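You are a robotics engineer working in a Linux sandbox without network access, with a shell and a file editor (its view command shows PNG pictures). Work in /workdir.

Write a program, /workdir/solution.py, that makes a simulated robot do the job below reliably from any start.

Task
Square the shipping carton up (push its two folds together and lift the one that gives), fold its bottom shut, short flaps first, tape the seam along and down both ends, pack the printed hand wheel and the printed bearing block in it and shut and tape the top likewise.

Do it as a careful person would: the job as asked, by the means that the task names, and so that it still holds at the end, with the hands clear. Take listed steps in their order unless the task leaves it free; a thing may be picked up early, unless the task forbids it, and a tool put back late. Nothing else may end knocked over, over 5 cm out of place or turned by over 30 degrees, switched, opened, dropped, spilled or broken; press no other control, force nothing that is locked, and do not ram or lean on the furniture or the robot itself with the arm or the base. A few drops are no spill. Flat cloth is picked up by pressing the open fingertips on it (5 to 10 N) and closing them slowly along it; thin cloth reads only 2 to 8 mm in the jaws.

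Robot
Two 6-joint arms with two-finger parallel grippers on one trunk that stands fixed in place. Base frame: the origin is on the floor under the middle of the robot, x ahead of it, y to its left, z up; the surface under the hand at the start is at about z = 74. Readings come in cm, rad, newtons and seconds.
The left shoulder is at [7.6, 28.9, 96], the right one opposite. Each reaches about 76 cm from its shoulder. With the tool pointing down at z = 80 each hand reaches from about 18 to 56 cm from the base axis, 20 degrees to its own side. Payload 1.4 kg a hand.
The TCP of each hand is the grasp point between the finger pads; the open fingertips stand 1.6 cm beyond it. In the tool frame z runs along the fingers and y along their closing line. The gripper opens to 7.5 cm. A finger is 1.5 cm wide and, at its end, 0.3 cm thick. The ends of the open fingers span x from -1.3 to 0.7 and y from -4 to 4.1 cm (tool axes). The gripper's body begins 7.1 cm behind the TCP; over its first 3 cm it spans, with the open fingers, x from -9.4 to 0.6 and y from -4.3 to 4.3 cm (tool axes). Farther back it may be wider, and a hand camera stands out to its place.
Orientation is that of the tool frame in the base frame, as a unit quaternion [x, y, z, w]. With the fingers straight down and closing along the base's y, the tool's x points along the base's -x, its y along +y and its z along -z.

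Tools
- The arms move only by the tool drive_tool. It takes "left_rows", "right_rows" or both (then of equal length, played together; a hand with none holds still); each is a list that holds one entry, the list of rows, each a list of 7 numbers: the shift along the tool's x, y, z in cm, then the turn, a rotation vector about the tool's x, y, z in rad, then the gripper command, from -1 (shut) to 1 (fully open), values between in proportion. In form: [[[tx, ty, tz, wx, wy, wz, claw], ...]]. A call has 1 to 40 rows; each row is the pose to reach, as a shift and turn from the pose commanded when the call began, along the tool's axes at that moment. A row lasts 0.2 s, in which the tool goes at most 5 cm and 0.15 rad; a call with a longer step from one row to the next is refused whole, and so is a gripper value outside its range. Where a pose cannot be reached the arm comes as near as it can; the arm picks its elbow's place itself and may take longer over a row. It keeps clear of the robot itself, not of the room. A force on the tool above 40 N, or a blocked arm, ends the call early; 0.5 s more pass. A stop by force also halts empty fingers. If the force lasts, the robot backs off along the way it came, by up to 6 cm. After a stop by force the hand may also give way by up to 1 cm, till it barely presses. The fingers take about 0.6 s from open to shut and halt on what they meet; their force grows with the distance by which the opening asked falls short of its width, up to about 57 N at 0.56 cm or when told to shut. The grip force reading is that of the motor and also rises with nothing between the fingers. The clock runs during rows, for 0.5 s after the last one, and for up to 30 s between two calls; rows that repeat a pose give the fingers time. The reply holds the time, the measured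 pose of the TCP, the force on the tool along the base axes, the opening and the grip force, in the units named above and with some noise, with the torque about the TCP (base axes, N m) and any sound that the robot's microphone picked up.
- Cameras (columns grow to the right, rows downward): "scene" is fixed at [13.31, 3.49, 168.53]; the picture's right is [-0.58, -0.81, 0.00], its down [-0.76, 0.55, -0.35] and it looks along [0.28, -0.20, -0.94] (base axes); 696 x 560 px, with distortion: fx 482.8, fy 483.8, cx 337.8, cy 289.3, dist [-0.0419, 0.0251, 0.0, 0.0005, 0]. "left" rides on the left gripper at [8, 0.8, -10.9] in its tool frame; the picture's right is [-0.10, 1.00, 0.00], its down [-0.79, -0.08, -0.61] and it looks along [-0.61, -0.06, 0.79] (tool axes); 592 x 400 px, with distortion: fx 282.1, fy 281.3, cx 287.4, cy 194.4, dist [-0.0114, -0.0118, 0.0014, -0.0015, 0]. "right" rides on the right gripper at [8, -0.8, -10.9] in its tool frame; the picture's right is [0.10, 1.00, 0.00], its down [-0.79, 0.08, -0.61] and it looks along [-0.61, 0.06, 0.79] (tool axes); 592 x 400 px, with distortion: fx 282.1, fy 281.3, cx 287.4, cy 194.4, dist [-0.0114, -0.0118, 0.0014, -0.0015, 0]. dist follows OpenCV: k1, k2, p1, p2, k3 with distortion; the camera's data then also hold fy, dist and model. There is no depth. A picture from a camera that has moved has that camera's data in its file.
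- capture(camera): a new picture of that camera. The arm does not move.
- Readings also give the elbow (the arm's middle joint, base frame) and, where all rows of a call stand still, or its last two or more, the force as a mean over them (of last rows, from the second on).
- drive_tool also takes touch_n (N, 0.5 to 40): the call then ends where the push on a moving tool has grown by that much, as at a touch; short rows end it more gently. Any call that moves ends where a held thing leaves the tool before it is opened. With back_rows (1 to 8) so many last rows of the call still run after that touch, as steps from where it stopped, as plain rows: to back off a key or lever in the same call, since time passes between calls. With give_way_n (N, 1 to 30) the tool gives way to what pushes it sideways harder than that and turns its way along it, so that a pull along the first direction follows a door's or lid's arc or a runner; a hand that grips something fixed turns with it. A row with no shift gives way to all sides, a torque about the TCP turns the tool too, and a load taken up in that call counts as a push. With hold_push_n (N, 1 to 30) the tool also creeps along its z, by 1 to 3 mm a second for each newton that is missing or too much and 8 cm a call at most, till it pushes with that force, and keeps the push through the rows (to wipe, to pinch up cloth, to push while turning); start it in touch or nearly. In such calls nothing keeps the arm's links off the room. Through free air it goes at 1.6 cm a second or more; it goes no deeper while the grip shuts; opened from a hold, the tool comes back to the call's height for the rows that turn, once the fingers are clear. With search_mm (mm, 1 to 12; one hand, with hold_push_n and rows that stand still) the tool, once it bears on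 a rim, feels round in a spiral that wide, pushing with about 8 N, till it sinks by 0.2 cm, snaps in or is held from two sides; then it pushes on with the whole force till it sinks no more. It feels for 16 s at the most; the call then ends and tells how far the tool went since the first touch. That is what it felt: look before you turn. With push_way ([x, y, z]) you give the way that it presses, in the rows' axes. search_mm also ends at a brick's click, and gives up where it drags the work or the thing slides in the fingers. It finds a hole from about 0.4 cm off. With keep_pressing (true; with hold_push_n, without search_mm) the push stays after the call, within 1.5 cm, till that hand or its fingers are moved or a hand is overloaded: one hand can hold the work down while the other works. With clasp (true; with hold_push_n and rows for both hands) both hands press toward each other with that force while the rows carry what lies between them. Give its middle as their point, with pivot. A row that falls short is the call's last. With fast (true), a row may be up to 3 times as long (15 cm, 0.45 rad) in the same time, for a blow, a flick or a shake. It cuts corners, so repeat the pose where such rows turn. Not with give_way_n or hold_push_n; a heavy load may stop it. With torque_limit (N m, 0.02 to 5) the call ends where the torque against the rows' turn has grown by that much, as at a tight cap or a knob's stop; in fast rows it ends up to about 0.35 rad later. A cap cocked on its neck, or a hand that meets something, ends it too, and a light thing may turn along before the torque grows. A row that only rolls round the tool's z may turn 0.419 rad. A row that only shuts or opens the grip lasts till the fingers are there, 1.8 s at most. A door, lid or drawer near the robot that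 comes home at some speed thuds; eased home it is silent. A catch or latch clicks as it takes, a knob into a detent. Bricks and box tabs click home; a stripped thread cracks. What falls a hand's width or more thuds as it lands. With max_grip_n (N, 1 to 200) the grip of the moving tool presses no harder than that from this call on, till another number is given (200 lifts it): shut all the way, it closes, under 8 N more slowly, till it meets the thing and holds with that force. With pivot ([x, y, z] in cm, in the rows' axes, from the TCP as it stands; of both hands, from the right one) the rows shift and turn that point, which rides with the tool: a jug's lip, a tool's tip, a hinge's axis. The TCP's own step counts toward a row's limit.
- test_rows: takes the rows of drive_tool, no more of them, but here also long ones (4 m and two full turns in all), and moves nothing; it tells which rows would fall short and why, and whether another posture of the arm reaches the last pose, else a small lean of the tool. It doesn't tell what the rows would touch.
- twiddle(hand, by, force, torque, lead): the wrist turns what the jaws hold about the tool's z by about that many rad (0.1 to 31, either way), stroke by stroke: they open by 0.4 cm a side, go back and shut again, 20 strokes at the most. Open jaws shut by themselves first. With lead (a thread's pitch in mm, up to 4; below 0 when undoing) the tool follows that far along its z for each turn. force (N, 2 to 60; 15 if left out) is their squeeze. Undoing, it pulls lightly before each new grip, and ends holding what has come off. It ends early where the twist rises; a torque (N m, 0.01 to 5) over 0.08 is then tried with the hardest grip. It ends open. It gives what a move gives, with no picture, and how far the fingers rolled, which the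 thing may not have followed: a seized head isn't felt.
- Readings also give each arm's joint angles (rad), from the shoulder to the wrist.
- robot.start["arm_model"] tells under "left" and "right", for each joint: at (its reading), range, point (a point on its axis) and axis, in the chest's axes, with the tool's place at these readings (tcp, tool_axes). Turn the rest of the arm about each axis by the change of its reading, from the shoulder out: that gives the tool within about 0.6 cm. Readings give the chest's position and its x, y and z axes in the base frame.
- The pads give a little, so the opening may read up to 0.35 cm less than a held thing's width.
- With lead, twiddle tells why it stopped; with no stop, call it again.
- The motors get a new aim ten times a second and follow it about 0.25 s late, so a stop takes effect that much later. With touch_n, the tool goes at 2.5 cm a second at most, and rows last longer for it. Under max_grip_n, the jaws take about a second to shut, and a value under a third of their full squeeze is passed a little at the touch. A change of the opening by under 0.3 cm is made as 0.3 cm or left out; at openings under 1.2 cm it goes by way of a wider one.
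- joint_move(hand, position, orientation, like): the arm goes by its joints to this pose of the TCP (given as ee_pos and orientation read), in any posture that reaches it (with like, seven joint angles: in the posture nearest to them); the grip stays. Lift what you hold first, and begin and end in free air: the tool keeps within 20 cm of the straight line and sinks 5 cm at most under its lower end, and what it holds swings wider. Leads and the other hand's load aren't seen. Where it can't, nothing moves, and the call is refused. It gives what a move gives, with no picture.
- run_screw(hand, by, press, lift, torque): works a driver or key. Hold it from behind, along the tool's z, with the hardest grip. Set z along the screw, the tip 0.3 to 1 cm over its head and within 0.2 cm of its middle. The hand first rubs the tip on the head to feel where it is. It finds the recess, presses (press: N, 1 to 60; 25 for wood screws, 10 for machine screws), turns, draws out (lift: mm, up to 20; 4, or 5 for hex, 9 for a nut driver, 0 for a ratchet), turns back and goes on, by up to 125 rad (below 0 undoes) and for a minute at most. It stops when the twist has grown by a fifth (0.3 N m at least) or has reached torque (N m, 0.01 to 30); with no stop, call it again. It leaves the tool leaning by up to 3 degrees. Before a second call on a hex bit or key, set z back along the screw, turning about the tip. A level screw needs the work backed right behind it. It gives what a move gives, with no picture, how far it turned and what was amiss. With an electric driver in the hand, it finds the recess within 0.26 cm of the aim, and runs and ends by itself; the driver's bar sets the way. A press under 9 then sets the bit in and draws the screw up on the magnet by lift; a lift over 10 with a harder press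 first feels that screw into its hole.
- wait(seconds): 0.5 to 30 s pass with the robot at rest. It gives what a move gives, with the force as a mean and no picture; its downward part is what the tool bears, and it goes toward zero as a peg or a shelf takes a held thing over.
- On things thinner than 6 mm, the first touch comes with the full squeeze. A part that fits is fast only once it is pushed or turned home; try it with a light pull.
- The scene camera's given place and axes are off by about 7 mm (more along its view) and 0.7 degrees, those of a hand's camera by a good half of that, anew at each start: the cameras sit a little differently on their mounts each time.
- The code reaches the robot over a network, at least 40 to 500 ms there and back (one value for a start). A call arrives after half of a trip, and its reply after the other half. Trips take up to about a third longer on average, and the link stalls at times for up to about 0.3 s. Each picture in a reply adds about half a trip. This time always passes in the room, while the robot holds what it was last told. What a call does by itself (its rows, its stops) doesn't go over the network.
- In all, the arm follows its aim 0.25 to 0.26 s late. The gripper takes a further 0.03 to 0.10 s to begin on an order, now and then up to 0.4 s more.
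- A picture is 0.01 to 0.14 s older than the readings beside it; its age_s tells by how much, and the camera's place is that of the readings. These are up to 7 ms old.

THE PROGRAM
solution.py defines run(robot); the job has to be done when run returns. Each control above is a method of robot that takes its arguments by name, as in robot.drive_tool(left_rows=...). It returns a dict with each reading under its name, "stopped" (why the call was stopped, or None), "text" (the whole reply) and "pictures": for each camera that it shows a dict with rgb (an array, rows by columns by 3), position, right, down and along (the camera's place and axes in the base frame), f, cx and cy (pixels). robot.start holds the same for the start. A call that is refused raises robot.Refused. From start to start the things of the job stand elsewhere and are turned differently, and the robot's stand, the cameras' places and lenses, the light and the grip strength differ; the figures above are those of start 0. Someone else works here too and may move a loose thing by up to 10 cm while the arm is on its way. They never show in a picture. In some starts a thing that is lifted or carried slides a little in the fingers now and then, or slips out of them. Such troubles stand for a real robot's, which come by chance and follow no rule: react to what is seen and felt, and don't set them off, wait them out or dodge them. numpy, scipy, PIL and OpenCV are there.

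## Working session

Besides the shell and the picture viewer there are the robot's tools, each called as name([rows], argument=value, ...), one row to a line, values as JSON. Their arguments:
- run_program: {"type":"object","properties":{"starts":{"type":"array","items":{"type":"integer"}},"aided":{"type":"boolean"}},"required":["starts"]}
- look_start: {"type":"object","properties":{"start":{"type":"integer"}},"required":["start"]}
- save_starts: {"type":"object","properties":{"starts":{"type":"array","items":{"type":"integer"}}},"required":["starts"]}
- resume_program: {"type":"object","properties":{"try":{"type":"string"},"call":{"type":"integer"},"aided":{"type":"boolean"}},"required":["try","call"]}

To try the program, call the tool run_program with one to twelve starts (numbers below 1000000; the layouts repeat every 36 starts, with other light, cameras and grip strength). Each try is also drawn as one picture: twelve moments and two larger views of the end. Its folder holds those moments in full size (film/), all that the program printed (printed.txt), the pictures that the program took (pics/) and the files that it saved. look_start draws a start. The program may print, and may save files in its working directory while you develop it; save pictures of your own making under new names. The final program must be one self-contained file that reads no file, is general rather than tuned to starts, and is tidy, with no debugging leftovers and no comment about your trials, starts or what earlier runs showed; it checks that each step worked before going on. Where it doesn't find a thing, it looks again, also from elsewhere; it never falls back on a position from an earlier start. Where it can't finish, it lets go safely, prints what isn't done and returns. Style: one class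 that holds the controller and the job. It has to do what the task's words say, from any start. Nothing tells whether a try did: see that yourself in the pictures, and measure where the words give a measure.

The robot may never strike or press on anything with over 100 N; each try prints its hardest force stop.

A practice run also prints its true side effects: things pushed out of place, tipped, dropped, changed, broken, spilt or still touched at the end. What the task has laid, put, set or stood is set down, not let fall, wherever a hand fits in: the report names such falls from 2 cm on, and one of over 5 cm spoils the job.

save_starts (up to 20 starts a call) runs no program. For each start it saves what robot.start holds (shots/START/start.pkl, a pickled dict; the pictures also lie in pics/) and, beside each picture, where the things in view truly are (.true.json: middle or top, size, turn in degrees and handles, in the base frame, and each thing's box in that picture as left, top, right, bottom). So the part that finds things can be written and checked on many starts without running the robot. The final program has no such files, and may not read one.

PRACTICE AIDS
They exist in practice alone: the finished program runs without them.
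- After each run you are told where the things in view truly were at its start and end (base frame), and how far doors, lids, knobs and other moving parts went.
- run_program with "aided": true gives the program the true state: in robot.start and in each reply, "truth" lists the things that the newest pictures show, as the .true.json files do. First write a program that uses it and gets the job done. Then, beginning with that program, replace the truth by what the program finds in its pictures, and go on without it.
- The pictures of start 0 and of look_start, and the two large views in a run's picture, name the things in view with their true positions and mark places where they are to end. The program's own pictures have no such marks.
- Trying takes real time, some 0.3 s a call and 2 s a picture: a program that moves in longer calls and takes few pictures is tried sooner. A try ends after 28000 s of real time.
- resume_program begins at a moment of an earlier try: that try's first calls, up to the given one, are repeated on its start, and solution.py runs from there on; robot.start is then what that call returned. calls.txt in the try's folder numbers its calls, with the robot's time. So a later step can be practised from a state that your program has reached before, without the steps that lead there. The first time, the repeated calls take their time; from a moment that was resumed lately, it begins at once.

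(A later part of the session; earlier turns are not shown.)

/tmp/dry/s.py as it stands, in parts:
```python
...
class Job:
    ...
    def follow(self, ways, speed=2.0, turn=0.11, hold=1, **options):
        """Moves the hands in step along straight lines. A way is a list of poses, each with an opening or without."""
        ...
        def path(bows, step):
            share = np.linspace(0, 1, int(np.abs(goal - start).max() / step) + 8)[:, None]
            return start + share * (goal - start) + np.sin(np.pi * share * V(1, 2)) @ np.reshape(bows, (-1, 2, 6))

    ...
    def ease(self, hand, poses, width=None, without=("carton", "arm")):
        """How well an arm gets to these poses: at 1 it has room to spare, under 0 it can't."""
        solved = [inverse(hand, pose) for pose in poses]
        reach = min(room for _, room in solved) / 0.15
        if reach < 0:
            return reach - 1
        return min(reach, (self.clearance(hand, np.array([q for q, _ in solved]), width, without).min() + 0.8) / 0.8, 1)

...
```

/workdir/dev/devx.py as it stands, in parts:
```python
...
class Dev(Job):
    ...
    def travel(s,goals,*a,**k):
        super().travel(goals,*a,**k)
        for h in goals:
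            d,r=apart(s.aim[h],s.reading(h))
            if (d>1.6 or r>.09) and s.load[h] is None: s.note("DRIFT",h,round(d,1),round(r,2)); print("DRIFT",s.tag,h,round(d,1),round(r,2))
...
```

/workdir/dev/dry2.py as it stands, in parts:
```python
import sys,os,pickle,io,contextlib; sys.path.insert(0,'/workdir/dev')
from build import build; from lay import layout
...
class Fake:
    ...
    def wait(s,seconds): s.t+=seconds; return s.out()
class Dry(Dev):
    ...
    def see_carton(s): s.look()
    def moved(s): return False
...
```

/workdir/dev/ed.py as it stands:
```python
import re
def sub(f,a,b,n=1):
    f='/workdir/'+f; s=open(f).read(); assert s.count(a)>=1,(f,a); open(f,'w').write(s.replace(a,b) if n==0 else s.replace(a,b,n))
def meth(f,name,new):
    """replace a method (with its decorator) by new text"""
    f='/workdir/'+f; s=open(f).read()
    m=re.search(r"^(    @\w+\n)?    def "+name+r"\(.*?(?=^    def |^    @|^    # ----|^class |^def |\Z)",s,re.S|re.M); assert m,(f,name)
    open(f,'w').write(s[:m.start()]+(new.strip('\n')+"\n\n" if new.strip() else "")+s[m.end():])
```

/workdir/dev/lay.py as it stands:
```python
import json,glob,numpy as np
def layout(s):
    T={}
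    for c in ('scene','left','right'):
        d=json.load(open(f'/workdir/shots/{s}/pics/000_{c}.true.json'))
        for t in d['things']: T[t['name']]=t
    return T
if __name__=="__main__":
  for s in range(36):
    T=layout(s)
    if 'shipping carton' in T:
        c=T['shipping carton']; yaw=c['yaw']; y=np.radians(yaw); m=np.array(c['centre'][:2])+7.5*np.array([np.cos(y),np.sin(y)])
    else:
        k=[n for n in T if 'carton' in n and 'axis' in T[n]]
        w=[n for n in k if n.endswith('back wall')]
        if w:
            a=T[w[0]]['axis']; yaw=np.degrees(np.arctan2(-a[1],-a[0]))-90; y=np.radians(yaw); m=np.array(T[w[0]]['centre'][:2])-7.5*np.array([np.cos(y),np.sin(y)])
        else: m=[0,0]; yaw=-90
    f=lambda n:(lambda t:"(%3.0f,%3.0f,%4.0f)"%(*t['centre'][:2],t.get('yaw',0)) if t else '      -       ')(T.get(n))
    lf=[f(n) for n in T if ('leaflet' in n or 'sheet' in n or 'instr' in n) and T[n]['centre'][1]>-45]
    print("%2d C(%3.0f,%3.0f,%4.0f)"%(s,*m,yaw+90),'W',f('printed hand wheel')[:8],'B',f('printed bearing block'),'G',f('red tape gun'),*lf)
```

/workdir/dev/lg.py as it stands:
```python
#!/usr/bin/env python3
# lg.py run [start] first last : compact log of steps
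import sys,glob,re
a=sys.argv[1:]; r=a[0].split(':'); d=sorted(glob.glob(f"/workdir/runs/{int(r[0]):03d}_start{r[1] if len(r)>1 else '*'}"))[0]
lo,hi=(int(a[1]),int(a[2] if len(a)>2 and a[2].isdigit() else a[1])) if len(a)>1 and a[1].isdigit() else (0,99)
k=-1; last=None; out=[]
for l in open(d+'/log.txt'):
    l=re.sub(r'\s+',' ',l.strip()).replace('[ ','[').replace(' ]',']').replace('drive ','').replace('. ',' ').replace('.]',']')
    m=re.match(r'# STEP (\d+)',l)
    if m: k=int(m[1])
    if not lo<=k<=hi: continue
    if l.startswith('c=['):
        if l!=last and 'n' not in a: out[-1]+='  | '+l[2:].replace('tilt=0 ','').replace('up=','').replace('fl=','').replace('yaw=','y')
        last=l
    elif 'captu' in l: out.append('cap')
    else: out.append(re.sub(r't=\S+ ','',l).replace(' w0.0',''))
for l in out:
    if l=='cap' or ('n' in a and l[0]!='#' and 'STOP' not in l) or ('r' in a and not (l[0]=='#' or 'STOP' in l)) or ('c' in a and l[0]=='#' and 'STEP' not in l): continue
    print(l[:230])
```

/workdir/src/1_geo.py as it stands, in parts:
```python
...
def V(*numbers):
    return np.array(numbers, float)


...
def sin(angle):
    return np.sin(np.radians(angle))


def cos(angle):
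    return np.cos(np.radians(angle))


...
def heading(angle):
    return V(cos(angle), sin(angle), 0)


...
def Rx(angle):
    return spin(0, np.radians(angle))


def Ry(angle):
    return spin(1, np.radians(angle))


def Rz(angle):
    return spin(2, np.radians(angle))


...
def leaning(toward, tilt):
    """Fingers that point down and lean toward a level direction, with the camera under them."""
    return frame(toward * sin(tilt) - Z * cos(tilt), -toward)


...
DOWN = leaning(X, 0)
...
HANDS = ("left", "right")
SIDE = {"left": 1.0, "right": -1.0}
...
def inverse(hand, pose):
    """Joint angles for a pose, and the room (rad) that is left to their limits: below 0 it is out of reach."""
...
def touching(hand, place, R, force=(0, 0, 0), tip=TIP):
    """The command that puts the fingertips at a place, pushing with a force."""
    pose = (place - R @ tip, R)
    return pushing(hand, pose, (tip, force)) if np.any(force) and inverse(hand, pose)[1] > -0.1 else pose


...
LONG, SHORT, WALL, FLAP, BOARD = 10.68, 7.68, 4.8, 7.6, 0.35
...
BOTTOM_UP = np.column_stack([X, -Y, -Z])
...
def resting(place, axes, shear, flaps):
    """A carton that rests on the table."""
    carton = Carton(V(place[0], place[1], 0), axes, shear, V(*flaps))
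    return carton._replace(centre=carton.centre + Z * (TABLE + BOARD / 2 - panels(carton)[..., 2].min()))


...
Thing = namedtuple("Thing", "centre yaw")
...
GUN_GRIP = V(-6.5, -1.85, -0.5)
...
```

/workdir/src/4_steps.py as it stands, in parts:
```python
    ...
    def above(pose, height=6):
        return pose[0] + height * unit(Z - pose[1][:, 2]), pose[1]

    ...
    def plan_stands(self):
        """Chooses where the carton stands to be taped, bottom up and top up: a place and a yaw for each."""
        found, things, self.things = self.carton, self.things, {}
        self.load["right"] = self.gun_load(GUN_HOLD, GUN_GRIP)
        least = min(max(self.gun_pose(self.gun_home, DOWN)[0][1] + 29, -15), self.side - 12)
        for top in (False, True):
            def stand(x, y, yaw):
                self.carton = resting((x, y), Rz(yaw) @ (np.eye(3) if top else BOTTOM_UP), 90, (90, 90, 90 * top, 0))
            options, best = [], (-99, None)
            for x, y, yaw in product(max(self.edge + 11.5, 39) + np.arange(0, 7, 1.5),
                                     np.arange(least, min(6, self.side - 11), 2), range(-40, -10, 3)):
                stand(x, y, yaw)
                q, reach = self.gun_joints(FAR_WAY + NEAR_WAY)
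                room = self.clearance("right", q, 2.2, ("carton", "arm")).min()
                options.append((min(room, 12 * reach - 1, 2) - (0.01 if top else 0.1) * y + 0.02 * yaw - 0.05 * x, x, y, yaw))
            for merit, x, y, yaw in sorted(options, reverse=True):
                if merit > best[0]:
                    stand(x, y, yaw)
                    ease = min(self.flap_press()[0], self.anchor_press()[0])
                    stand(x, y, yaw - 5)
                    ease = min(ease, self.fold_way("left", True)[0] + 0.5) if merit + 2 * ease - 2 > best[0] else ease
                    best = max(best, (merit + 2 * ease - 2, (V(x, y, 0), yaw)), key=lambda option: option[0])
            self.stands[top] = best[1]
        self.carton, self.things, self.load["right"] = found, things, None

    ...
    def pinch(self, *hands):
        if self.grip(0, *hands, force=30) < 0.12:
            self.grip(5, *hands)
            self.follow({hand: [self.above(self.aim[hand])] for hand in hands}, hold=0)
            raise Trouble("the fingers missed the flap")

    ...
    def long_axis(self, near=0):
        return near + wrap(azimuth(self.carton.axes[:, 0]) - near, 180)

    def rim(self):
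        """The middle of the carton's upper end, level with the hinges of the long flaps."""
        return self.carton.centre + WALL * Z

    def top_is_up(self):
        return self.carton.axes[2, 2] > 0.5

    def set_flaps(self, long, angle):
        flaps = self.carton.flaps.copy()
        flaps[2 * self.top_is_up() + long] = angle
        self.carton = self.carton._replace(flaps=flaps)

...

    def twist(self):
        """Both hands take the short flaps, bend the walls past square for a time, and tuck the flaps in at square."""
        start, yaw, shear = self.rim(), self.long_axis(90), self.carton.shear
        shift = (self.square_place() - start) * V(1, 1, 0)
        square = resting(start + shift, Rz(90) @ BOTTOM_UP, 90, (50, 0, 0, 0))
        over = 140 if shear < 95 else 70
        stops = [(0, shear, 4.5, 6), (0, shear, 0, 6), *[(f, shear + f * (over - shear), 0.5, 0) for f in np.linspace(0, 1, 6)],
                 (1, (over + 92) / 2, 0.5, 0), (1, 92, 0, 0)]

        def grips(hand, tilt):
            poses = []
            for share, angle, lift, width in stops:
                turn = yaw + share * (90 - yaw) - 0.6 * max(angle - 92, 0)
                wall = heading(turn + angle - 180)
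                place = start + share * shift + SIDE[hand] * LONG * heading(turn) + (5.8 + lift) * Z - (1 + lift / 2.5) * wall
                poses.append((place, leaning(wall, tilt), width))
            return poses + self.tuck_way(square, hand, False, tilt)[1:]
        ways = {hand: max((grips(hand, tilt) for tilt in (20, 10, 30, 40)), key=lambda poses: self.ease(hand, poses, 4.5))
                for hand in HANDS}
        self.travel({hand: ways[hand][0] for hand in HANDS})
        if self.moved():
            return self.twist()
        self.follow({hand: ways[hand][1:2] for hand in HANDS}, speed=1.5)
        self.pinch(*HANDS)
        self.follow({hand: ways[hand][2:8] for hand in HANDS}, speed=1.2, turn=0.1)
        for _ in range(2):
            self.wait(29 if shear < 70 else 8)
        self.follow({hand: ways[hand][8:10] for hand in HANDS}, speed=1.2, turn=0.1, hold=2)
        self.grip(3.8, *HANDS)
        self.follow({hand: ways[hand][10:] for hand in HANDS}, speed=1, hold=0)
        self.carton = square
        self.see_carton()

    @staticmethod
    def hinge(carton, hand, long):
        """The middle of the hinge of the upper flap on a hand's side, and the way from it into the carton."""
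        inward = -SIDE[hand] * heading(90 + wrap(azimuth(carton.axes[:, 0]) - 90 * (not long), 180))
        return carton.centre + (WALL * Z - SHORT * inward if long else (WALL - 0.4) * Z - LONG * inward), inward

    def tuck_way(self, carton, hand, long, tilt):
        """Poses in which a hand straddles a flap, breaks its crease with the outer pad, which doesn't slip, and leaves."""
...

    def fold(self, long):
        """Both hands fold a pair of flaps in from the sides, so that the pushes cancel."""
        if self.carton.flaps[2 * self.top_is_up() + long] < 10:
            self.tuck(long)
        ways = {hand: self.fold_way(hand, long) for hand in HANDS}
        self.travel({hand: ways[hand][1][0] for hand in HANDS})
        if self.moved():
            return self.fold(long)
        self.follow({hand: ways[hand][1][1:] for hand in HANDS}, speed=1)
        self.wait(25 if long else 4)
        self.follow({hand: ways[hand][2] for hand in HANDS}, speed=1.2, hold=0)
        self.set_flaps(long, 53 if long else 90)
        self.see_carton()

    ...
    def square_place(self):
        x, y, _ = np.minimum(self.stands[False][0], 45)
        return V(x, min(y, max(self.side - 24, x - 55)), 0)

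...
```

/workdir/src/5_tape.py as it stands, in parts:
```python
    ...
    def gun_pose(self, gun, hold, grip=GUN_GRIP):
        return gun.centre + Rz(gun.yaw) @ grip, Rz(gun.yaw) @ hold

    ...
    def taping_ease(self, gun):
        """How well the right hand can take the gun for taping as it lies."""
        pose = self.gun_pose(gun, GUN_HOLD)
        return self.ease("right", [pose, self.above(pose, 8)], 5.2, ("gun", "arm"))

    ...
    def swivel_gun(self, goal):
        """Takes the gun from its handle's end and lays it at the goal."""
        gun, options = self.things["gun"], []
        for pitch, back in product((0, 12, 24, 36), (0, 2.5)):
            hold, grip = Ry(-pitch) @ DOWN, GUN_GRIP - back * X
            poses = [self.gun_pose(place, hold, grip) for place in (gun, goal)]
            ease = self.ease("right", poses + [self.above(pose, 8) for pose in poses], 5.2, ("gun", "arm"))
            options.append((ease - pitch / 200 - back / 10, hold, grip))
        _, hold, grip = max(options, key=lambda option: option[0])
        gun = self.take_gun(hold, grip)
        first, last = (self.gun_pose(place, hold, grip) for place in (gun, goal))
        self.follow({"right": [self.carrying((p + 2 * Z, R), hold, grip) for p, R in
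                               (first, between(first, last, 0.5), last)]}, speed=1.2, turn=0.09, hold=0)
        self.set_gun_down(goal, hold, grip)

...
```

```bash
cd /workdir; python3 dev/lg.py 81:7 8 8 c | cut -c1-200; python3 dev/lg.py 81:27 15 18 c | cut -c1-200
```

```text
# STEP 8 fold long
[147] l15 [43.7 0.4 103.6] F[-2.5 1.8 -1.2] w5.54 r15 [36.4 -14.2 103.6] F[-0.9 -0.7 -0.9] w5.48  | [42 -8 86.4] -t y152 sh=88 95 1 93 -1|-1 1 0 1
[149] l23 [42.6 -2 102.9] F[-5.2 3.3 -3.8] w2.74 r23 [37.6 -12 103] F[-2 -1.8 -1.2] w2.81  | [41.9 -7.3 86.4] -t y153 sh=88 95 22 93 2|-1 1 0 -1
[150] l10 [46.6 19.1 85.9] F[6.9 -1.7 -0.6] w2.74 r10 [29.1 -23.8 98] F[2.3 1.1 2.1] w2.81
[152] l18 [47.6 4.2 98.2] F[-2.9 0.5 -1] w1.45 r18 [35.9 -18.9 98.1] F[1.7 -0.4 0.5] w1.49
[154] l18 [43.2 -2 91.9] F[3.2 1.5 3.5] w1.45 r18 [40.1 -11.2 93.2] F[0.9 0.2 10.9] w1.49  | [40.5 -10 86.3] -t y153 tilt=1 sh=88 95 90 93 7|-1 12 0 -3
[155] wait t=441.7  | [40.5 -10 86.3] -t y153 tilt=1 sh=87 95 90 93 7|-1 12 0 -3
[156] l11 [46.2 1.5 98.7] F[-5.1 2.3 -2.2] w1.45 r11 [37.4 -16.1 98.5] F[3.3 1 0.7] w1.49  | [40.9 -9.4 86.4] -t y153 sh=87 95 53 93 2|-1 2 0 -1
[157] l18 [46.5 19.1 86.1] F[-2.5 0.9 -0.3] w1.45
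cap  | [40.9 -9.4 86.4] -t y153 sh=87 95 53 93 2|-1 - 0 -1
# STEP 15 turn
[274] l18 [30.1 48.3 96.9] F[2.4 0.9 1.5] w6.66  | [38.7 -7.7 79] +t y-4 sh=89 - 90 - -|- -1 -1 -
[275] r14 [36 0.9 93.8] F[-0.2 -1 -0.3] w4.93  | [38.8 -7.7 79] +t y-4 sh=89 90 90 91 90|-2 -1 -1 -0
cap  | [38.7 -7.7 79] +t y-4 sh=89 - 90 91 90|-2 -1 -1 -0
[277] r5 [38.2 0.7 89.6] F[-0.6 1 0.7] w4.93
[278] r5 [38.2 0.7 89.5] F[0.2 2.1 0.8] w0.28  | [38.9 -7.9 79] +t y-4 sh=89 - 90 90 90|-2 -1 -1 -1
[279] r22 [36.9 -2.2 89.8] F[-1.8 -3.8 5.3] w0.28  | [45.3 -2.9 79.6] +t y88 tilt=3 sh=89 - 90 90 90|-2 -1 -1 -3
[280] r5 [36.9 -2.2 89.7] F[1.2 -0.2 -0.3] w4.93  | [45.2 -3 79] +t y87 sh=89 - 90 90 90|-1 -1 -1 -1
[281] r4 [36.1 -4.7 93.3] F[0.2 0.6 -2.4] w4.93
[282] r12 [46.2 -19.1 97.8] F[2.2 0.8 0.3] w4.93
cap  | [45.2 -3.1 79] +t y87 sh=89 90 90 90 90|-1 -1 -1 -1
[284] r12 [37.7 -6.4 93.8] F[-2.7 -1.1 -1.1] w4.93  | [45.2 -3 79] +t y87 sh=89 90 90 90 90|-1 -1 -1 -1
[286] r5 [38.1 -4.4 89.5] F[0 -0.1 0.8] w4.93
[287] r5 [38.1 -4.4 89.4] F[-0.1 -0.9 0.4] w0.28  | [46.3 -3.4 79] +t y86 sh=89 90 90 90 90|-1 -1 -1 -2
[288] r12 [36.5 -2.6 89.4] F[-1 -1.5 2] w0.28  | [44.7 -1.4 79] +t y88 sh=89 90 90 90 90|-1 -1 -1 -2
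[289] r5 [36.5 -2.7 89.2] F[1.4 -0.2 -0.1] w4.87  | [44.7 -1.4 79] +t y88 sh=89 90 90 90 90|-1 -1 -1 -1
[290] r4 [36.1 -4.7 93.3] F[-0.1 0.6 -1.1] w4.87
[291] r12 [46.3 -19 97.7] F[-3.7 -1.4 -2.4] w4.87
# STEP 16 fold short
[293] l12 [44.4 9.6 95.4] F[-0.8 -0.6 0.6] w5.46 r12 [43.9 -12.2 95.2] F[-1 -1.6 -0.5] w5.46
[295] l35 [44.4 6.6 95.2] F[5 -4.3 0.2] w3.78 r35 [44.1 -9.4 94.8] F[1.6 1 -0.4] w3.78  | [44.6 -1.5 79] +t y88 sh=89 90 90 90 90|50 -1 47 -1
[296] l8 [36.9 21.7 86.2] F[1.3 -0.2 0.1] w3.78 r8 [46.3 -19 97.7] F[2.5 0.9 0.5] w3.78
cap  | [44.6 -1.5 79] +t y88 sh=89 - 90 90 90|50 -1 47 -1
[298] l14 [45.2 14.4 90.3] F[-1.3 -0.7 -0.7] w1.46 r14 [44.4 -17.3 89.9] F[-1.1 0.3 1.2] w1.46
[300] l22 [44.8 7.3 82.2] F[-1 -4.8 7.1] w1.46 r22 [44.9 -10.3 81.8] F[-2.9 4.7 9.4] w1.46  | [44.6 -1.5 79] +t y88 sh=89 - 90 90 90|133 -1 158 -1
[301] wait t=772.7
[302] l14 [45 10.2 90.7] F[-2.3 0.4 -2.2] w1.46 r14 [44.5 -13.2 90.4] F[2.3 0.1 0.1] w1.46  | [44.6 -1.5 79] +t y88 sh=89 - 90 90 90|79 -1 94 -1
[303] l13 [46.6 19.1 98] F[0 -0.1 -1.2] w1.46
# STEP 17 turn back
[305] r19 [29.2 -47.6 95.2] F[3.6 -2 1] w1.46  | [44.6 -1.6 79] +t y88 sh=89 - 90 - -|79 -1 94 -1
[306] l12 [37 2.6 94.7] F[-1.6 1.2 0.1] w4.87  | [44.6 -1.5 79] +t y88 sh=89 - 90 90 90|79 -1 94 -1
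cap  | [44.6 -1.5 79] +t y88 sh=89 - - - 90|79 -1 94 -1
[308] l5 [37 0.7 90.2] F[-1.5 0.8 0.3] w4.87
[309] l5 [36.9 0.8 90.1] F[-1.7 1.5 0] w0.28  | [45.4 -2.4 79.1] +t y82 tilt=1 sh=89 - - - 90|78 -1 94 -4
[310] l22 [39.6 -7.7 90.2] F[-2.1 3.7 2.3] w0.28  | [43.6 -1 79.7] +t y160 tilt=3 sh=89 - - - 90|78 -1 94 -2
[311] l5 [39.8 -8 89.9] F[2.2 -1.3 1.1] w4.93  | [43.5 -1.2 79] +t y159 sh=89 - - - 90|78 -1 93 -1
[312] l4 [37.8 -7.6 94.1] F[0 0.6 -2.1] w4.93
[313] l11 [46.5 19.1 86.2] F[-1.7 1.5 0.9] w4.93
cap  | [43.5 -1.2 79] +t y159 sh=89 - 90 90 90|78 -1 93 -1
[315] l11 [30.2 47.9 97] F[1.3 1.5 1.4] w4.93
[316] r12 [37.2 -6.8 93.6] F[0.8 0 1.2] w4.87
[318] r5 [39.4 -7.5 89.6] F[-0.6 0.2 1.5] w4.87
[319] r5 [39.4 -7.4 89.4] F[0.7 0.7 0.5] w0.28  | [43.6 -1.5 79] +t y158 sh=89 - 90 90 90|78 -1 93 -0
[320] r12 [40.2 -8 89.5] F[0.4 -0.7 -0.3] w0.28  | [43.4 -1.6 79] +t y166 sh=89 - 90 90 90|78 -1 93 0
[321] r5 [40.3 -7.9 89.4] F[0.3 0.8 0.3] w4.93
[322] r4 [38.1 -7.4 93.3] F[3.2 2.9 -1.9] w4.93
[323] r6 [46.1 -19.3 97.6] F[1 0.6 -0.5] w4.93
# STEP 18 fold long
[325] l13 [43.4 6.8 96.2] F[-2.2 1.1 -1.1] w5.52 r13 [39.7 -8.8 95.4] F[1.7 0.9 0.8] w5.52
[327] l22 [42.7 5 91.9] F[-0.3 1.1 1] w2.83 r22 [39.7 -7.3 91] F[-0.5 0.7 0.5] w2.8 STOP stopped in row 19 (right hand): the held thing left the tool; the commanded pose is now the measured one  | [43
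```

```bash
cd /workdir; python3 dev/lg.py 81:27 13 14 c | cut -c1-150; python3 dev/build.py run=81 start=7 first=8 last=8 chunk=2
```

```text
# STEP 13 pack block
[255] r8 [29.3 -47.6 95.3] F[0 0.3 -0.1] w4.54  | [39.3 -7.4 79] +t y-2 sh=89 - 90 - -|- -1 1 -
[256] l13 [56.2 17.9 82.5] F[-7.6 1.9 -0.9] w7.5  | [39.3 -7.4 79] +t y-2 sh=89 91 90 - 90|1 - - -0
[258] l6 [56.9 18.4 76.7] F[-2.6 0.6 1.8] w7.5
[259] l5 [57 18.4 76.6] F[-3.5 0.7 0] w2.55  | [39.3 -7.4 79] +t y-2 sh=89 91 - - 90|1 -1 - -0
[260] l4 [56.2 18.1 82.4] F[-1.1 1.3 -1.2] w2.55
[261] l14 [42.8 -7.6 96.2] F[-1.6 3.1 -1.1] w2.55  | [39.3 -7.5 79] +t y-2 sh=89 91 90 91 90|1 -1 1 -0
[262] l18 [42.5 -10.8 78] F[-2.2 4 0.1] w2.55  | [38.6 -7.4 79] +t y-2 sh=89 91 90 91 90|-1 -1 -1 -0
[263] l5 [42.6 -10.9 78] F[-2.1 2 0.3] w4.14  | [38.6 -7.8 79] +t y-4 sh=89 90 90 91 90|-1 -1 -1 -0
[264] l10 [42.8 -7.7 95.9] F[3.5 -4 1.1] w4.14
# STEP 14 pack wheel
[265] l11 [29.9 16.7 82.5] F[0.8 0.3 0.6] w7.5  | [38.6 -7.8 79] +t y-4 sh=89 90 90 91 90|- - -1 -0
[267] l6 [30.4 16.3 76.6] F[0.6 0.3 1.2] w7.5
[268] l5 [30.4 16.3 76.5] F[-0.7 0.2 0.7] w5.07
[269] l4 [30.1 16.3 82.5] F[0.4 0.1 -2.1] w5.07
[270] l13 [42.9 -7.7 96.1] F[-3 4.4 -1.2] w5.07  | [38.6 -7.8 79] +t y-4 sh=89 90 90 91 90|-1 -1 -1 -0
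[271] l17 [42.9 -5.4 78.7] F[0.8 -1.2 0.4] w5.07  | [38.7 -7.7 79] +t y-4 sh=89 90 90 91 90|-2 -1 -1 -0
[272] l5 [42.9 -5.5 78.8] F[-2.6 3.4 -0.3] w6.66  | [38.8 -7.7 79] +t y-4 sh=89 90 90 91 90|-2 -1 -1 -0
[273] l10 [43 -7.5 96] F[4.2 -5.2 0.8] w6.66
resume 081_start7 call 146
```

resume_program(try="081_start7", call=146, aided=true)

```text
start 7: the program ran to its end; ended at 466 s after 36 calls; force stops 0; side effects: none; picture: runs/082_start7/film.png
truly, at the start (base frame, cm): printed hand wheel middle [23.9, 12.1, 75.5], turned 75.0 degrees; shipping carton inside top [46.7, -5.4, 81.8], turned -179.0 degrees; printed bearing block middle [48.1, 9.4, 75.7], turned -25.0 degrees; red tape gun middle [41.6, -49.1, 76.9], turned 10.0 degrees; stepper driver middle [36.5, -64.0, 75.1], turned 82.0 degrees; stepper driver middle [43.9, -64.0, 75.1], turned -5.0 degrees; stepper driver middle [32.7, -69.5, 75.1], turned -90.0 degrees; stepper driver middle [40.2, -69.5, 75.1], turned -98.0 degrees; stepper driver middle [47.7, -69.5, 75.1], turned 100.0 degrees; fan mount middle [29.2, -86.0, 74.7], turned -90.0 degrees; shipping carton back top flap middle [32.0, -18.6, 75.1], turned to 0.0 degrees (shut 90.0, open 0.0); control unit middle [43.2, -86.0, 78.6], turned -90.0 degrees; shipping carton right top flap middle [29.0, -18.3, 74.4], turned to -0.0 degrees (shut 90.0, open 0.0); shipping carton front top flap middle [47.0, -18.2, 74.2], turned to 0.0 degrees (shut 90.0, open 0.0); shipping carton left top flap middle [50.0, -17.8, 74.8], turned to 0.0 degrees (shut 90.0, open 0.0)
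truly, at the end (base frame, cm): shipping carton middle [36.8, -17.0, 86.4], turned -27.0 degrees; printed hand wheel middle [29.2, 16.6, 75.5], turned 69.0 degrees; shipping carton inside top [40.2, -10.2, 90.6], turned -27.0 degrees; printed bearing block middle [55.2, 15.4, 75.7], turned -16.0 degrees; shipping carton front bottom flap middle [38.2, -14.3, 93.5], turned to 53.3 degrees (shut 90.0, open 0.0); shipping carton left bottom flap middle [34.3, -7.4, 90.5], turned to 94.9 degrees (shut 90.0, open 0.0); shipping carton right bottom flap middle [46.7, -13.2, 90.6], turned to 92.9 degrees (shut 90.0, open 0.0); shipping carton back bottom flap middle [44.2, -3.7, 95.0], turned to 1.4 degrees (shut 90.0, open 0.0); shipping carton left wall middle [31.0, -5.5, 86.4], turned to 87.4 degrees (shut 90.0, open 0.0); shipping carton right wall middle [50.1, -15.1, 86.4], turned to 87.4 degrees (shut 90.0, open 0.0); shipping carton back wall middle [44.3, -3.6, 86.4], turned to 92.6 degrees (shut 90.0, open 0.0); shipping carton front top flap middle [36.8, -16.9, 77.8], turned to 1.7 degrees (shut 90.0, open 0.0); shipping carton left top flap middle [30.9, -5.5, 78.2], turned to -1.3 degrees (shut 90.0, open 0.0); shipping carton right top flap middle [50.1, -15.1, 78.2], turned to 0.2 degrees (shut 90.0, open 0.0); shipping carton back top flap middle [44.3, -3.5, 77.8], turned to -1.3 degrees (shut 90.0, open 0.0); carton leaflet middle [71.6, -20.0, 87.3], turned -90.0 degrees
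truly, parts that move: shipping carton back top flap turns from 90 (shut) to 0 (open) degrees: 0 at the start, -4.4 to 1.4 on the way, -1.3 at the end; shipping carton right top flap turns from 90 (shut) to 0 (open) degrees: -0 at the start, -0.1 to 0.2 on the way, 0.2 at the end; shipping carton front top flap turns from 90 (shut) to 0 (open) degrees: 0 at the start, 0 to 11 on the way, 1.7 at the end; shipping carton left top flap turns from 90 (shut) to 0 (open) degrees: 0 at the start, -2 to 0 on the way, -1.3 at the end; shipping carton back wall turns from 90 (shut) to 0 (open) degrees: 178 at the start, 45 to 178 on the way, 92.6 at the end; shipping carton back bottom flap turns from 90 (shut) to 0 (open) degrees: 0 at the start, -7.9 to 10.8 on the way, 1.4 at the end; shipping carton left wall turns from 90 (shut) to 0 (open) degrees: 2 at the start, 2 to 135 on the way, 87.4 at the end; shipping carton front bottom flap turns from 90 (shut) to 0 (open) degrees: 0 at the start, -1.9 to 90.4 on the way, 53.3 at the end
DONE 8 182 t 466 real 69
```

```bash
cd /workdir; python3 dev/lg.py 82 8 8 c | head -16 | cut -c1-170
```

```text
# STEP 8 fold long
[147] l15 [43.7 0.4 103.5] F[-4.2 2 -2.6] w5.54 r15 [36.3 -14.2 103.6] F[-0.9 -0.3 -1.4] w5.48  | [42 -8 86.4] -t y152 sh=88 95 1 93 -1|-1 1 0 1
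cap  | [42 -8 86.4] -t y152 sh=88 95 1 93 -|-1 1 0 1
[149] l2 [43.5 -0 101.5] F[4.5 -3.5 3.3] w5.54 r2 [36.6 -13.9 101.8] F[-0.4 0 0.9] w5.48
[150] l2 [43.4 -0.4 99.7] F[5.5 -4.2 1.5] w5.54 r2 [36.7 -13.7 99.8] F[1.8 0.2 0.9] w5.48
[151] l2 [43 -1 98.7] F[2.7 -2 0.1] w4.95 r2 [37.2 -12.8 98.9] F[-0.9 0.2 -0.7] w4.98
[152] l2 [42.4 -2.1 98.8] F[-4.2 4.5 -2.8] w3.86 r2 [38 -11.7 99] F[1.5 0.4 0.7] w3.89  | [42.2 -7.8 86.4] -t y152 sh=88 95 2 93 -|-1 1 0 1
[153] l2 [42.2 -2.4 98.5] F[3.7 2.9 2.6] w2.81 r2 [38 -11.4 98.8] F[-4.6 -4.6 -0.2] w2.87  | [42.1 -7.8 86.4] -t y153 sh=87 95 10 93 -|-1 1 0 1
[154] l2 [42 -2.9 98] F[5.3 4.1 6.2] w2.81 r2 [38.4 -10.7 98.2] F[0 -2.4 8.3] w2.87  | [42.1 -7.9 86.4] -t y153 sh=87 95 24 93 -|-1 2 0 0
[155] l2 [41.9 -3.4 96.8] F[5 6.2 8.4] w2.81 r2 [38.6 -10.1 96.8] F[-1.4 -3.3 5.5] w2.84  | [41.6 -8.9 86.3] -t y153 sh=87 95 54 93 -|-1 10 0 -4
[156] l2 [41.6 -3 97.2] F[-0.7 2.5 -1.7] w2.81 r2 [38.1 -10.7 97.5] F[-1.7 -4.1 1] w2.84  | [41.2 -8.8 86.5] -t y154 tilt=1 sh=88 95 42 93 -|-1 0 0 -1
[157] l2 [42 -2.9 98.8] F[-2.3 2.7 -2.4] w2.77 r2 [38 -11.2 98.8] F[-1.9 -1.2 -1] w2.84  | [41.5 -8.4 86.8] -t y153 tilt=3 sh=87 95 29 93 -|-1 0 0 -1
[158] l2 [42.2 -2.6 100.5] F[-4.5 3.9 -3.5] w2.77 r2 [37.9 -11.3 100.6] F[-1.9 -2.9 -2.9] w2.84  | [41.5 -8.3 86.6] -t y153 tilt=1 sh=87 95 25 93 -|-1 0 0 -1
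[159] l2 [42.5 -2.2 102.1] F[-4.1 3 -2.4] w2.77 r2 [37.7 -11.7 102.1] F[-2.3 -1.1 -1.6] w2.84  | [41.6 -8.1 86.4] -t y153 sh=87 95 25 93 -|-1 0 0 -1
[160] l1 [42.6 -2 102.9] F[-4.4 3.7 -3.2] w2.77 r1 [37.5 -12 103] F[-1.6 -1.7 -1.6] w2.84
[161] l10 [46.5 19.1 86] F[3.3 0.3 -0.6] w2.77 r10 [29.1 -23.8 97.9] F[1.4 0.8 1.9] w2.84
```

```bash
cd /workdir; python3 - <<'E'
import sys; sys.path.insert(0,'dev')
from ed import *
meth('src/4_steps.py','tuck','')
meth('src/4_steps.py','hinge','')
meth('src/4_steps.py','tuck_way','')
meth('src/4_steps.py','twist','''
    def twist(self):
        """Both hands take the short flaps, bend the walls past square for a time, and tuck the flaps in at square,
        with the pads of the outer fingers, which don't slip."""
        start, yaw, shear = self.rim(), self.long_axis(90), self.carton.shear
        shift = (self.square_place() - start) * V(1, 1, 0)
        over = 140 if shear < 95 else 70
        stops = [(0, shear, 4.5, 6), (0, shear, 0, 6), *[(f, shear + f * (over - shear), 0.5, 0) for f in np.linspace(0, 1, 6)],
                 (1, (over + 92) / 2, 0.5, 0), (1, 92, 0, 0)]
        tucks = [(0, 5.7, 0, 0), (15, 5.7, 0, 12), (30, 5.7, 6, 16), (45, 5.6, 14, 18), (60, 5.5, 20, 19), (80, 5.3, 24, 21),
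                 (100, 5.1, 25, 22), (70, 5.3, 20, 5), (40, 5.7, 12, 0), (10, 9.5, 5, 0)]

        def grips(hand, tilt):
            poses, inward = [], -SIDE[hand] * Y
            for share, angle, lift, width in stops:
                turn = yaw + share * (90 - yaw) - 0.6 * max(angle - 92, 0)
                wall = heading(turn + angle - 180)
                place = start + share * shift + SIDE[hand] * LONG * heading(turn) + (5.8 + lift) * Z - (1 + lift / 2.5) * wall
                poses.append((place, leaning(wall, tilt), width))
            for angle, radius, bend, moment in tucks:
                place = start + shift - LONG * inward - 0.4 * Z + radius * (inward * sin(angle) + Z * cos(angle))
                R = Rx(-SIDE[hand] * bend) @ leaning(X, np.interp(angle, (20, 70), (tilt, 10)))
                force = (inward * cos(angle) - Z * sin(angle)) * moment / radius
                poses.append((*touching(hand, place, R, force, V(0, SIDE[hand] * 1.9, 1.6)), 3.8))
            return poses
        ways = {hand: max((grips(hand, tilt) for tilt in (20, 10, 30, 40)), key=lambda poses: self.ease(hand, poses, 4.5))
                for hand in HANDS}
        self.travel({hand: ways[hand][0] for hand in HANDS})
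        if self.moved():
            return self.twist()
        self.follow({hand: ways[hand][1:2] for hand in HANDS}, speed=1.5)
        self.pinch(*HANDS)
        self.follow({hand: ways[hand][2:8] for hand in HANDS}, speed=1.2, turn=0.1)
        for _ in range(2):
            self.wait(29 if shear < 70 else 8)
        self.follow({hand: ways[hand][8:10] for hand in HANDS}, speed=1.2, turn=0.1, hold=2)
        self.grip(3.8, *HANDS)
        self.follow({hand: ways[hand][10:] for hand in HANDS}, speed=1, hold=0)
        self.carton = resting(start + shift, Rz(90) @ BOTTOM_UP, 90, (50, 0, 0, 0))
        self.see_carton()
''')
meth('src/4_steps.py','fold_way','''
    def fold_way(self, hand, long, fresh=True):
        """Ease, and poses in and out, for one hand to fold the flap on its side. Fresh creases are first broken in
        turn, while the other hand backs the opposite wall."""
        inward = -SIDE[hand] * heading(self.long_axis(0) + 90 if long else self.long_axis(90))
        hinge = self.rim() - inward * SHORT if long else self.rim() - inward * LONG - 0.4 * Z

        def on_flap(angle, radius, share, gap=0.6):
            normal = inward * cos(angle) - Z * sin(angle)
            tilt = 52 if long else np.interp(angle, (25, 75, 145), (50, 35, 23))
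            return (hinge + radius * (inward * sin(angle) + Z * cos(angle)) - gap * normal, tilt,
                    normal * share * CREASE[long] / radius)

        def on_wall(angle, radius, share, gap=0.6):
            return hinge - 1.3 * Z - gap * inward, 50, inward * cos(angle) * share * CREASE[long] / radius
        crack = [(0, 5.8, 0, 2.5), (0, 5.8, 0, 0.8), (15, 5.9, 0.9), (29, 6.2, 1), (42, 6.1, 1), (56, 5.6, 1), (35, 5.8, 0.2),
                 (0, 5.8, 0, 2.5)]
        turns = [(on_flap, on_wall), (on_wall, on_flap)][hand == "left"] if fresh else []
        way_in = [(turns[0] if fresh else on_flap)(0, 5.8, 0, 4)] + [push(*stop) for push in turns for stop in crack]
        if long:
            stops = [(10, 5.8, 0, 1), (25, 5.7, 0.1), (45, 5.3, 0.7), (60, 5, 1), (75, 4.8, 1.05), (90, 4.6, 1.1)]
            back = [(75, 4.8, 0.6), (60, 5, 0.3), (40, 5.3, 0), (20, 5.5, 0, 3)]
        else:
            last = 128 if self.top_is_up() else 145
            stops = [(10, 5.8, 0, 1), (45, 5.6, 0.5 * fresh), (75, 5, 0.6 + 0.4 * fresh), (90, 4.5, 1.05), (105, 4.2, 1.15),
                     (120, 4, 1.15), (last, 4, 1.25)]
            back = [(last - 10, 4, 0.4), (105, 4.3, 0.2), (90, 4.5, 0), (60, 5, 0), (30, 5.5, 0, 3)]
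        options = []
        for skew in range(0, 41, 8):
            ways = [[(*touching(hand, place, Ry(-skew) @ leaning(inward, tilt), force), 1.5) for place, tilt, force in way]
                    for way in (way_in + [on_flap(*stop) for stop in stops], [on_flap(*stop) for stop in back])]
            options.append((self.ease(hand, ways[0] + ways[1], 1.5) - skew / 200, *ways))
        return max(options, key=lambda option: option[0])
''')
meth('src/4_steps.py','fold','''
    def fold(self, long):
        """Both hands fold a pair of flaps in from the sides, and hold them until the creases have set."""
        ways = {hand: self.fold_way(hand, long, long or self.top_is_up()) for hand in HANDS}
        self.travel({hand: ways[hand][1][0] for hand in HANDS})
        if self.moved():
            return self.fold(long)
        self.follow({hand: ways[hand][1][1:] for hand in HANDS}, speed=1)
        self.wait(27 if long or self.top_is_up() else 4)
        self.follow({hand: ways[hand][2] for hand in HANDS}, speed=1.2, hold=0)
        self.set_flaps(long, 53 if long else 90)
        self.see_carton()
''')
sub('src/1_geo.py',"LYING = ","CREASE = (19, 26)  # N cm that bend a short flap and a long one\nLYING = ")
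sub('src/5_tape.py',"""        for pitch, back in product((0, 12, 24, 36), (0, 2.5)):
            hold, grip = Ry(-pitch) @ DOWN, GUN_GRIP - back * X""","""        for pitch, roll, back in product((0, 12, 24, 36), (0, -10, -20), (0, 2.5)):
            hold, grip = Rx(roll) @ Ry(-pitch) @ DOWN, GUN_GRIP - back * X""")
sub('src/5_tape.py',"ease - pitch / 200 - back / 10","ease - pitch / 200 - back / 10 + roll / 50")
E
cat > /tmp/t.py <<'E'
import sys; sys.path.insert(0,'/workdir/dev'); sys.argv=sys.argv[:1]
exec(open('/workdir/dev/dry2.py').read().split("def one")[0])
j=Dry(Fake(11)); j.edge=34; j.foot=71; j.side=10
gun=Thing(V(58.9,-56.9,76.9),31)
for roll in (0,-10,-20,-30):
  for back in (0,2.5,5):
    r=[]
    for pitch in (0,12,24,36,48):
        hold, grip = Rx(roll)@Ry(-pitch) @ DOWN, GUN_GRIP - back * X
        p=j.gun_pose(gun,hold,grip); r.append((round(j.ease("right",[p],5.2,("gun","arm")),1),round(j.ease("right",[j.above(p,8)],5.2,("gun","arm")),1)))
    print(roll,back,str(r).replace('np.float64',''))
print(np.degrees(inverse("right",j.gun_pose(gun,Ry(-24)@DOWN,GUN_GRIP))[0]),j.taping_ease(gun))
E
python3 /tmp/t.py; python3 dev/dry2.py 7 33
```

```text
0 0 [((-5.3), (-6.0)), ((-3.7), (-4.3)), ((-2.3), (-2.8)), ((-1.1), (-1.5)), ((0.9), (0.7))]
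0 2.5 [((-4.5), (-5.3)), ((-3.1), (-3.7)), ((-1.8), (-2.3)), ((0.3), (-1.1)), (1, (0.8))]
0 5 [((-3.8), (-4.5)), ((-2.5), (-3.1)), ((-1.3), (-1.9)), ((0.6), (0.1)), (1, (0.8))]
-10 0 [((-2.9), (-3.3)), ((-1.2), (-1.4)), (1, 1), (1, 1), (1, 1)]
-10 2.5 [((-2.0), (-2.4)), ((0.5), (0.3)), (1, 1), (1, 1), (1, 1)]
-10 5 [((-1.2), (-1.6)), (1, (0.9)), (1, 1), (1, 1), (1, 1)]
-20 0 [((0.5), (0.5)), ((0.8), 1), ((0.8), 1), ((0.9), 1), (1, 1)]
-20 2.5 [((0.7), 1), ((0.8), 1), ((0.8), 1), ((0.9), 1), (1, 1)]
-20 5 [((0.7), 1), ((0.8), 1), ((0.8), 1), ((0.9), 1), (1, 1)]
-30 0 [((0.3), 1), ((0.3), 1), ((0.4), 1), ((0.5), 1), ((0.6), 1)]
-30 2.5 [((0.3), 1), ((0.3), 1), ((0.4), 1), ((0.5), 1), ((0.6), 1)]
-30 5 [((0.3), 1), ((0.3), 1), ((0.4), 1), ((0.5), 1), ((0.6), 1)]
[-35.9  85.   13.8  71.3  68.  -65. ] -2.3767178821507193
7 rt31 st 42,-7,-25 40,-3,-13 DONE 22 327 t 834 real 37 
33 rt33 st 42,-13,-37 39,-11,-25 DONE 22 335 t 841 real 39 20tape:rleaf=-0.40
```

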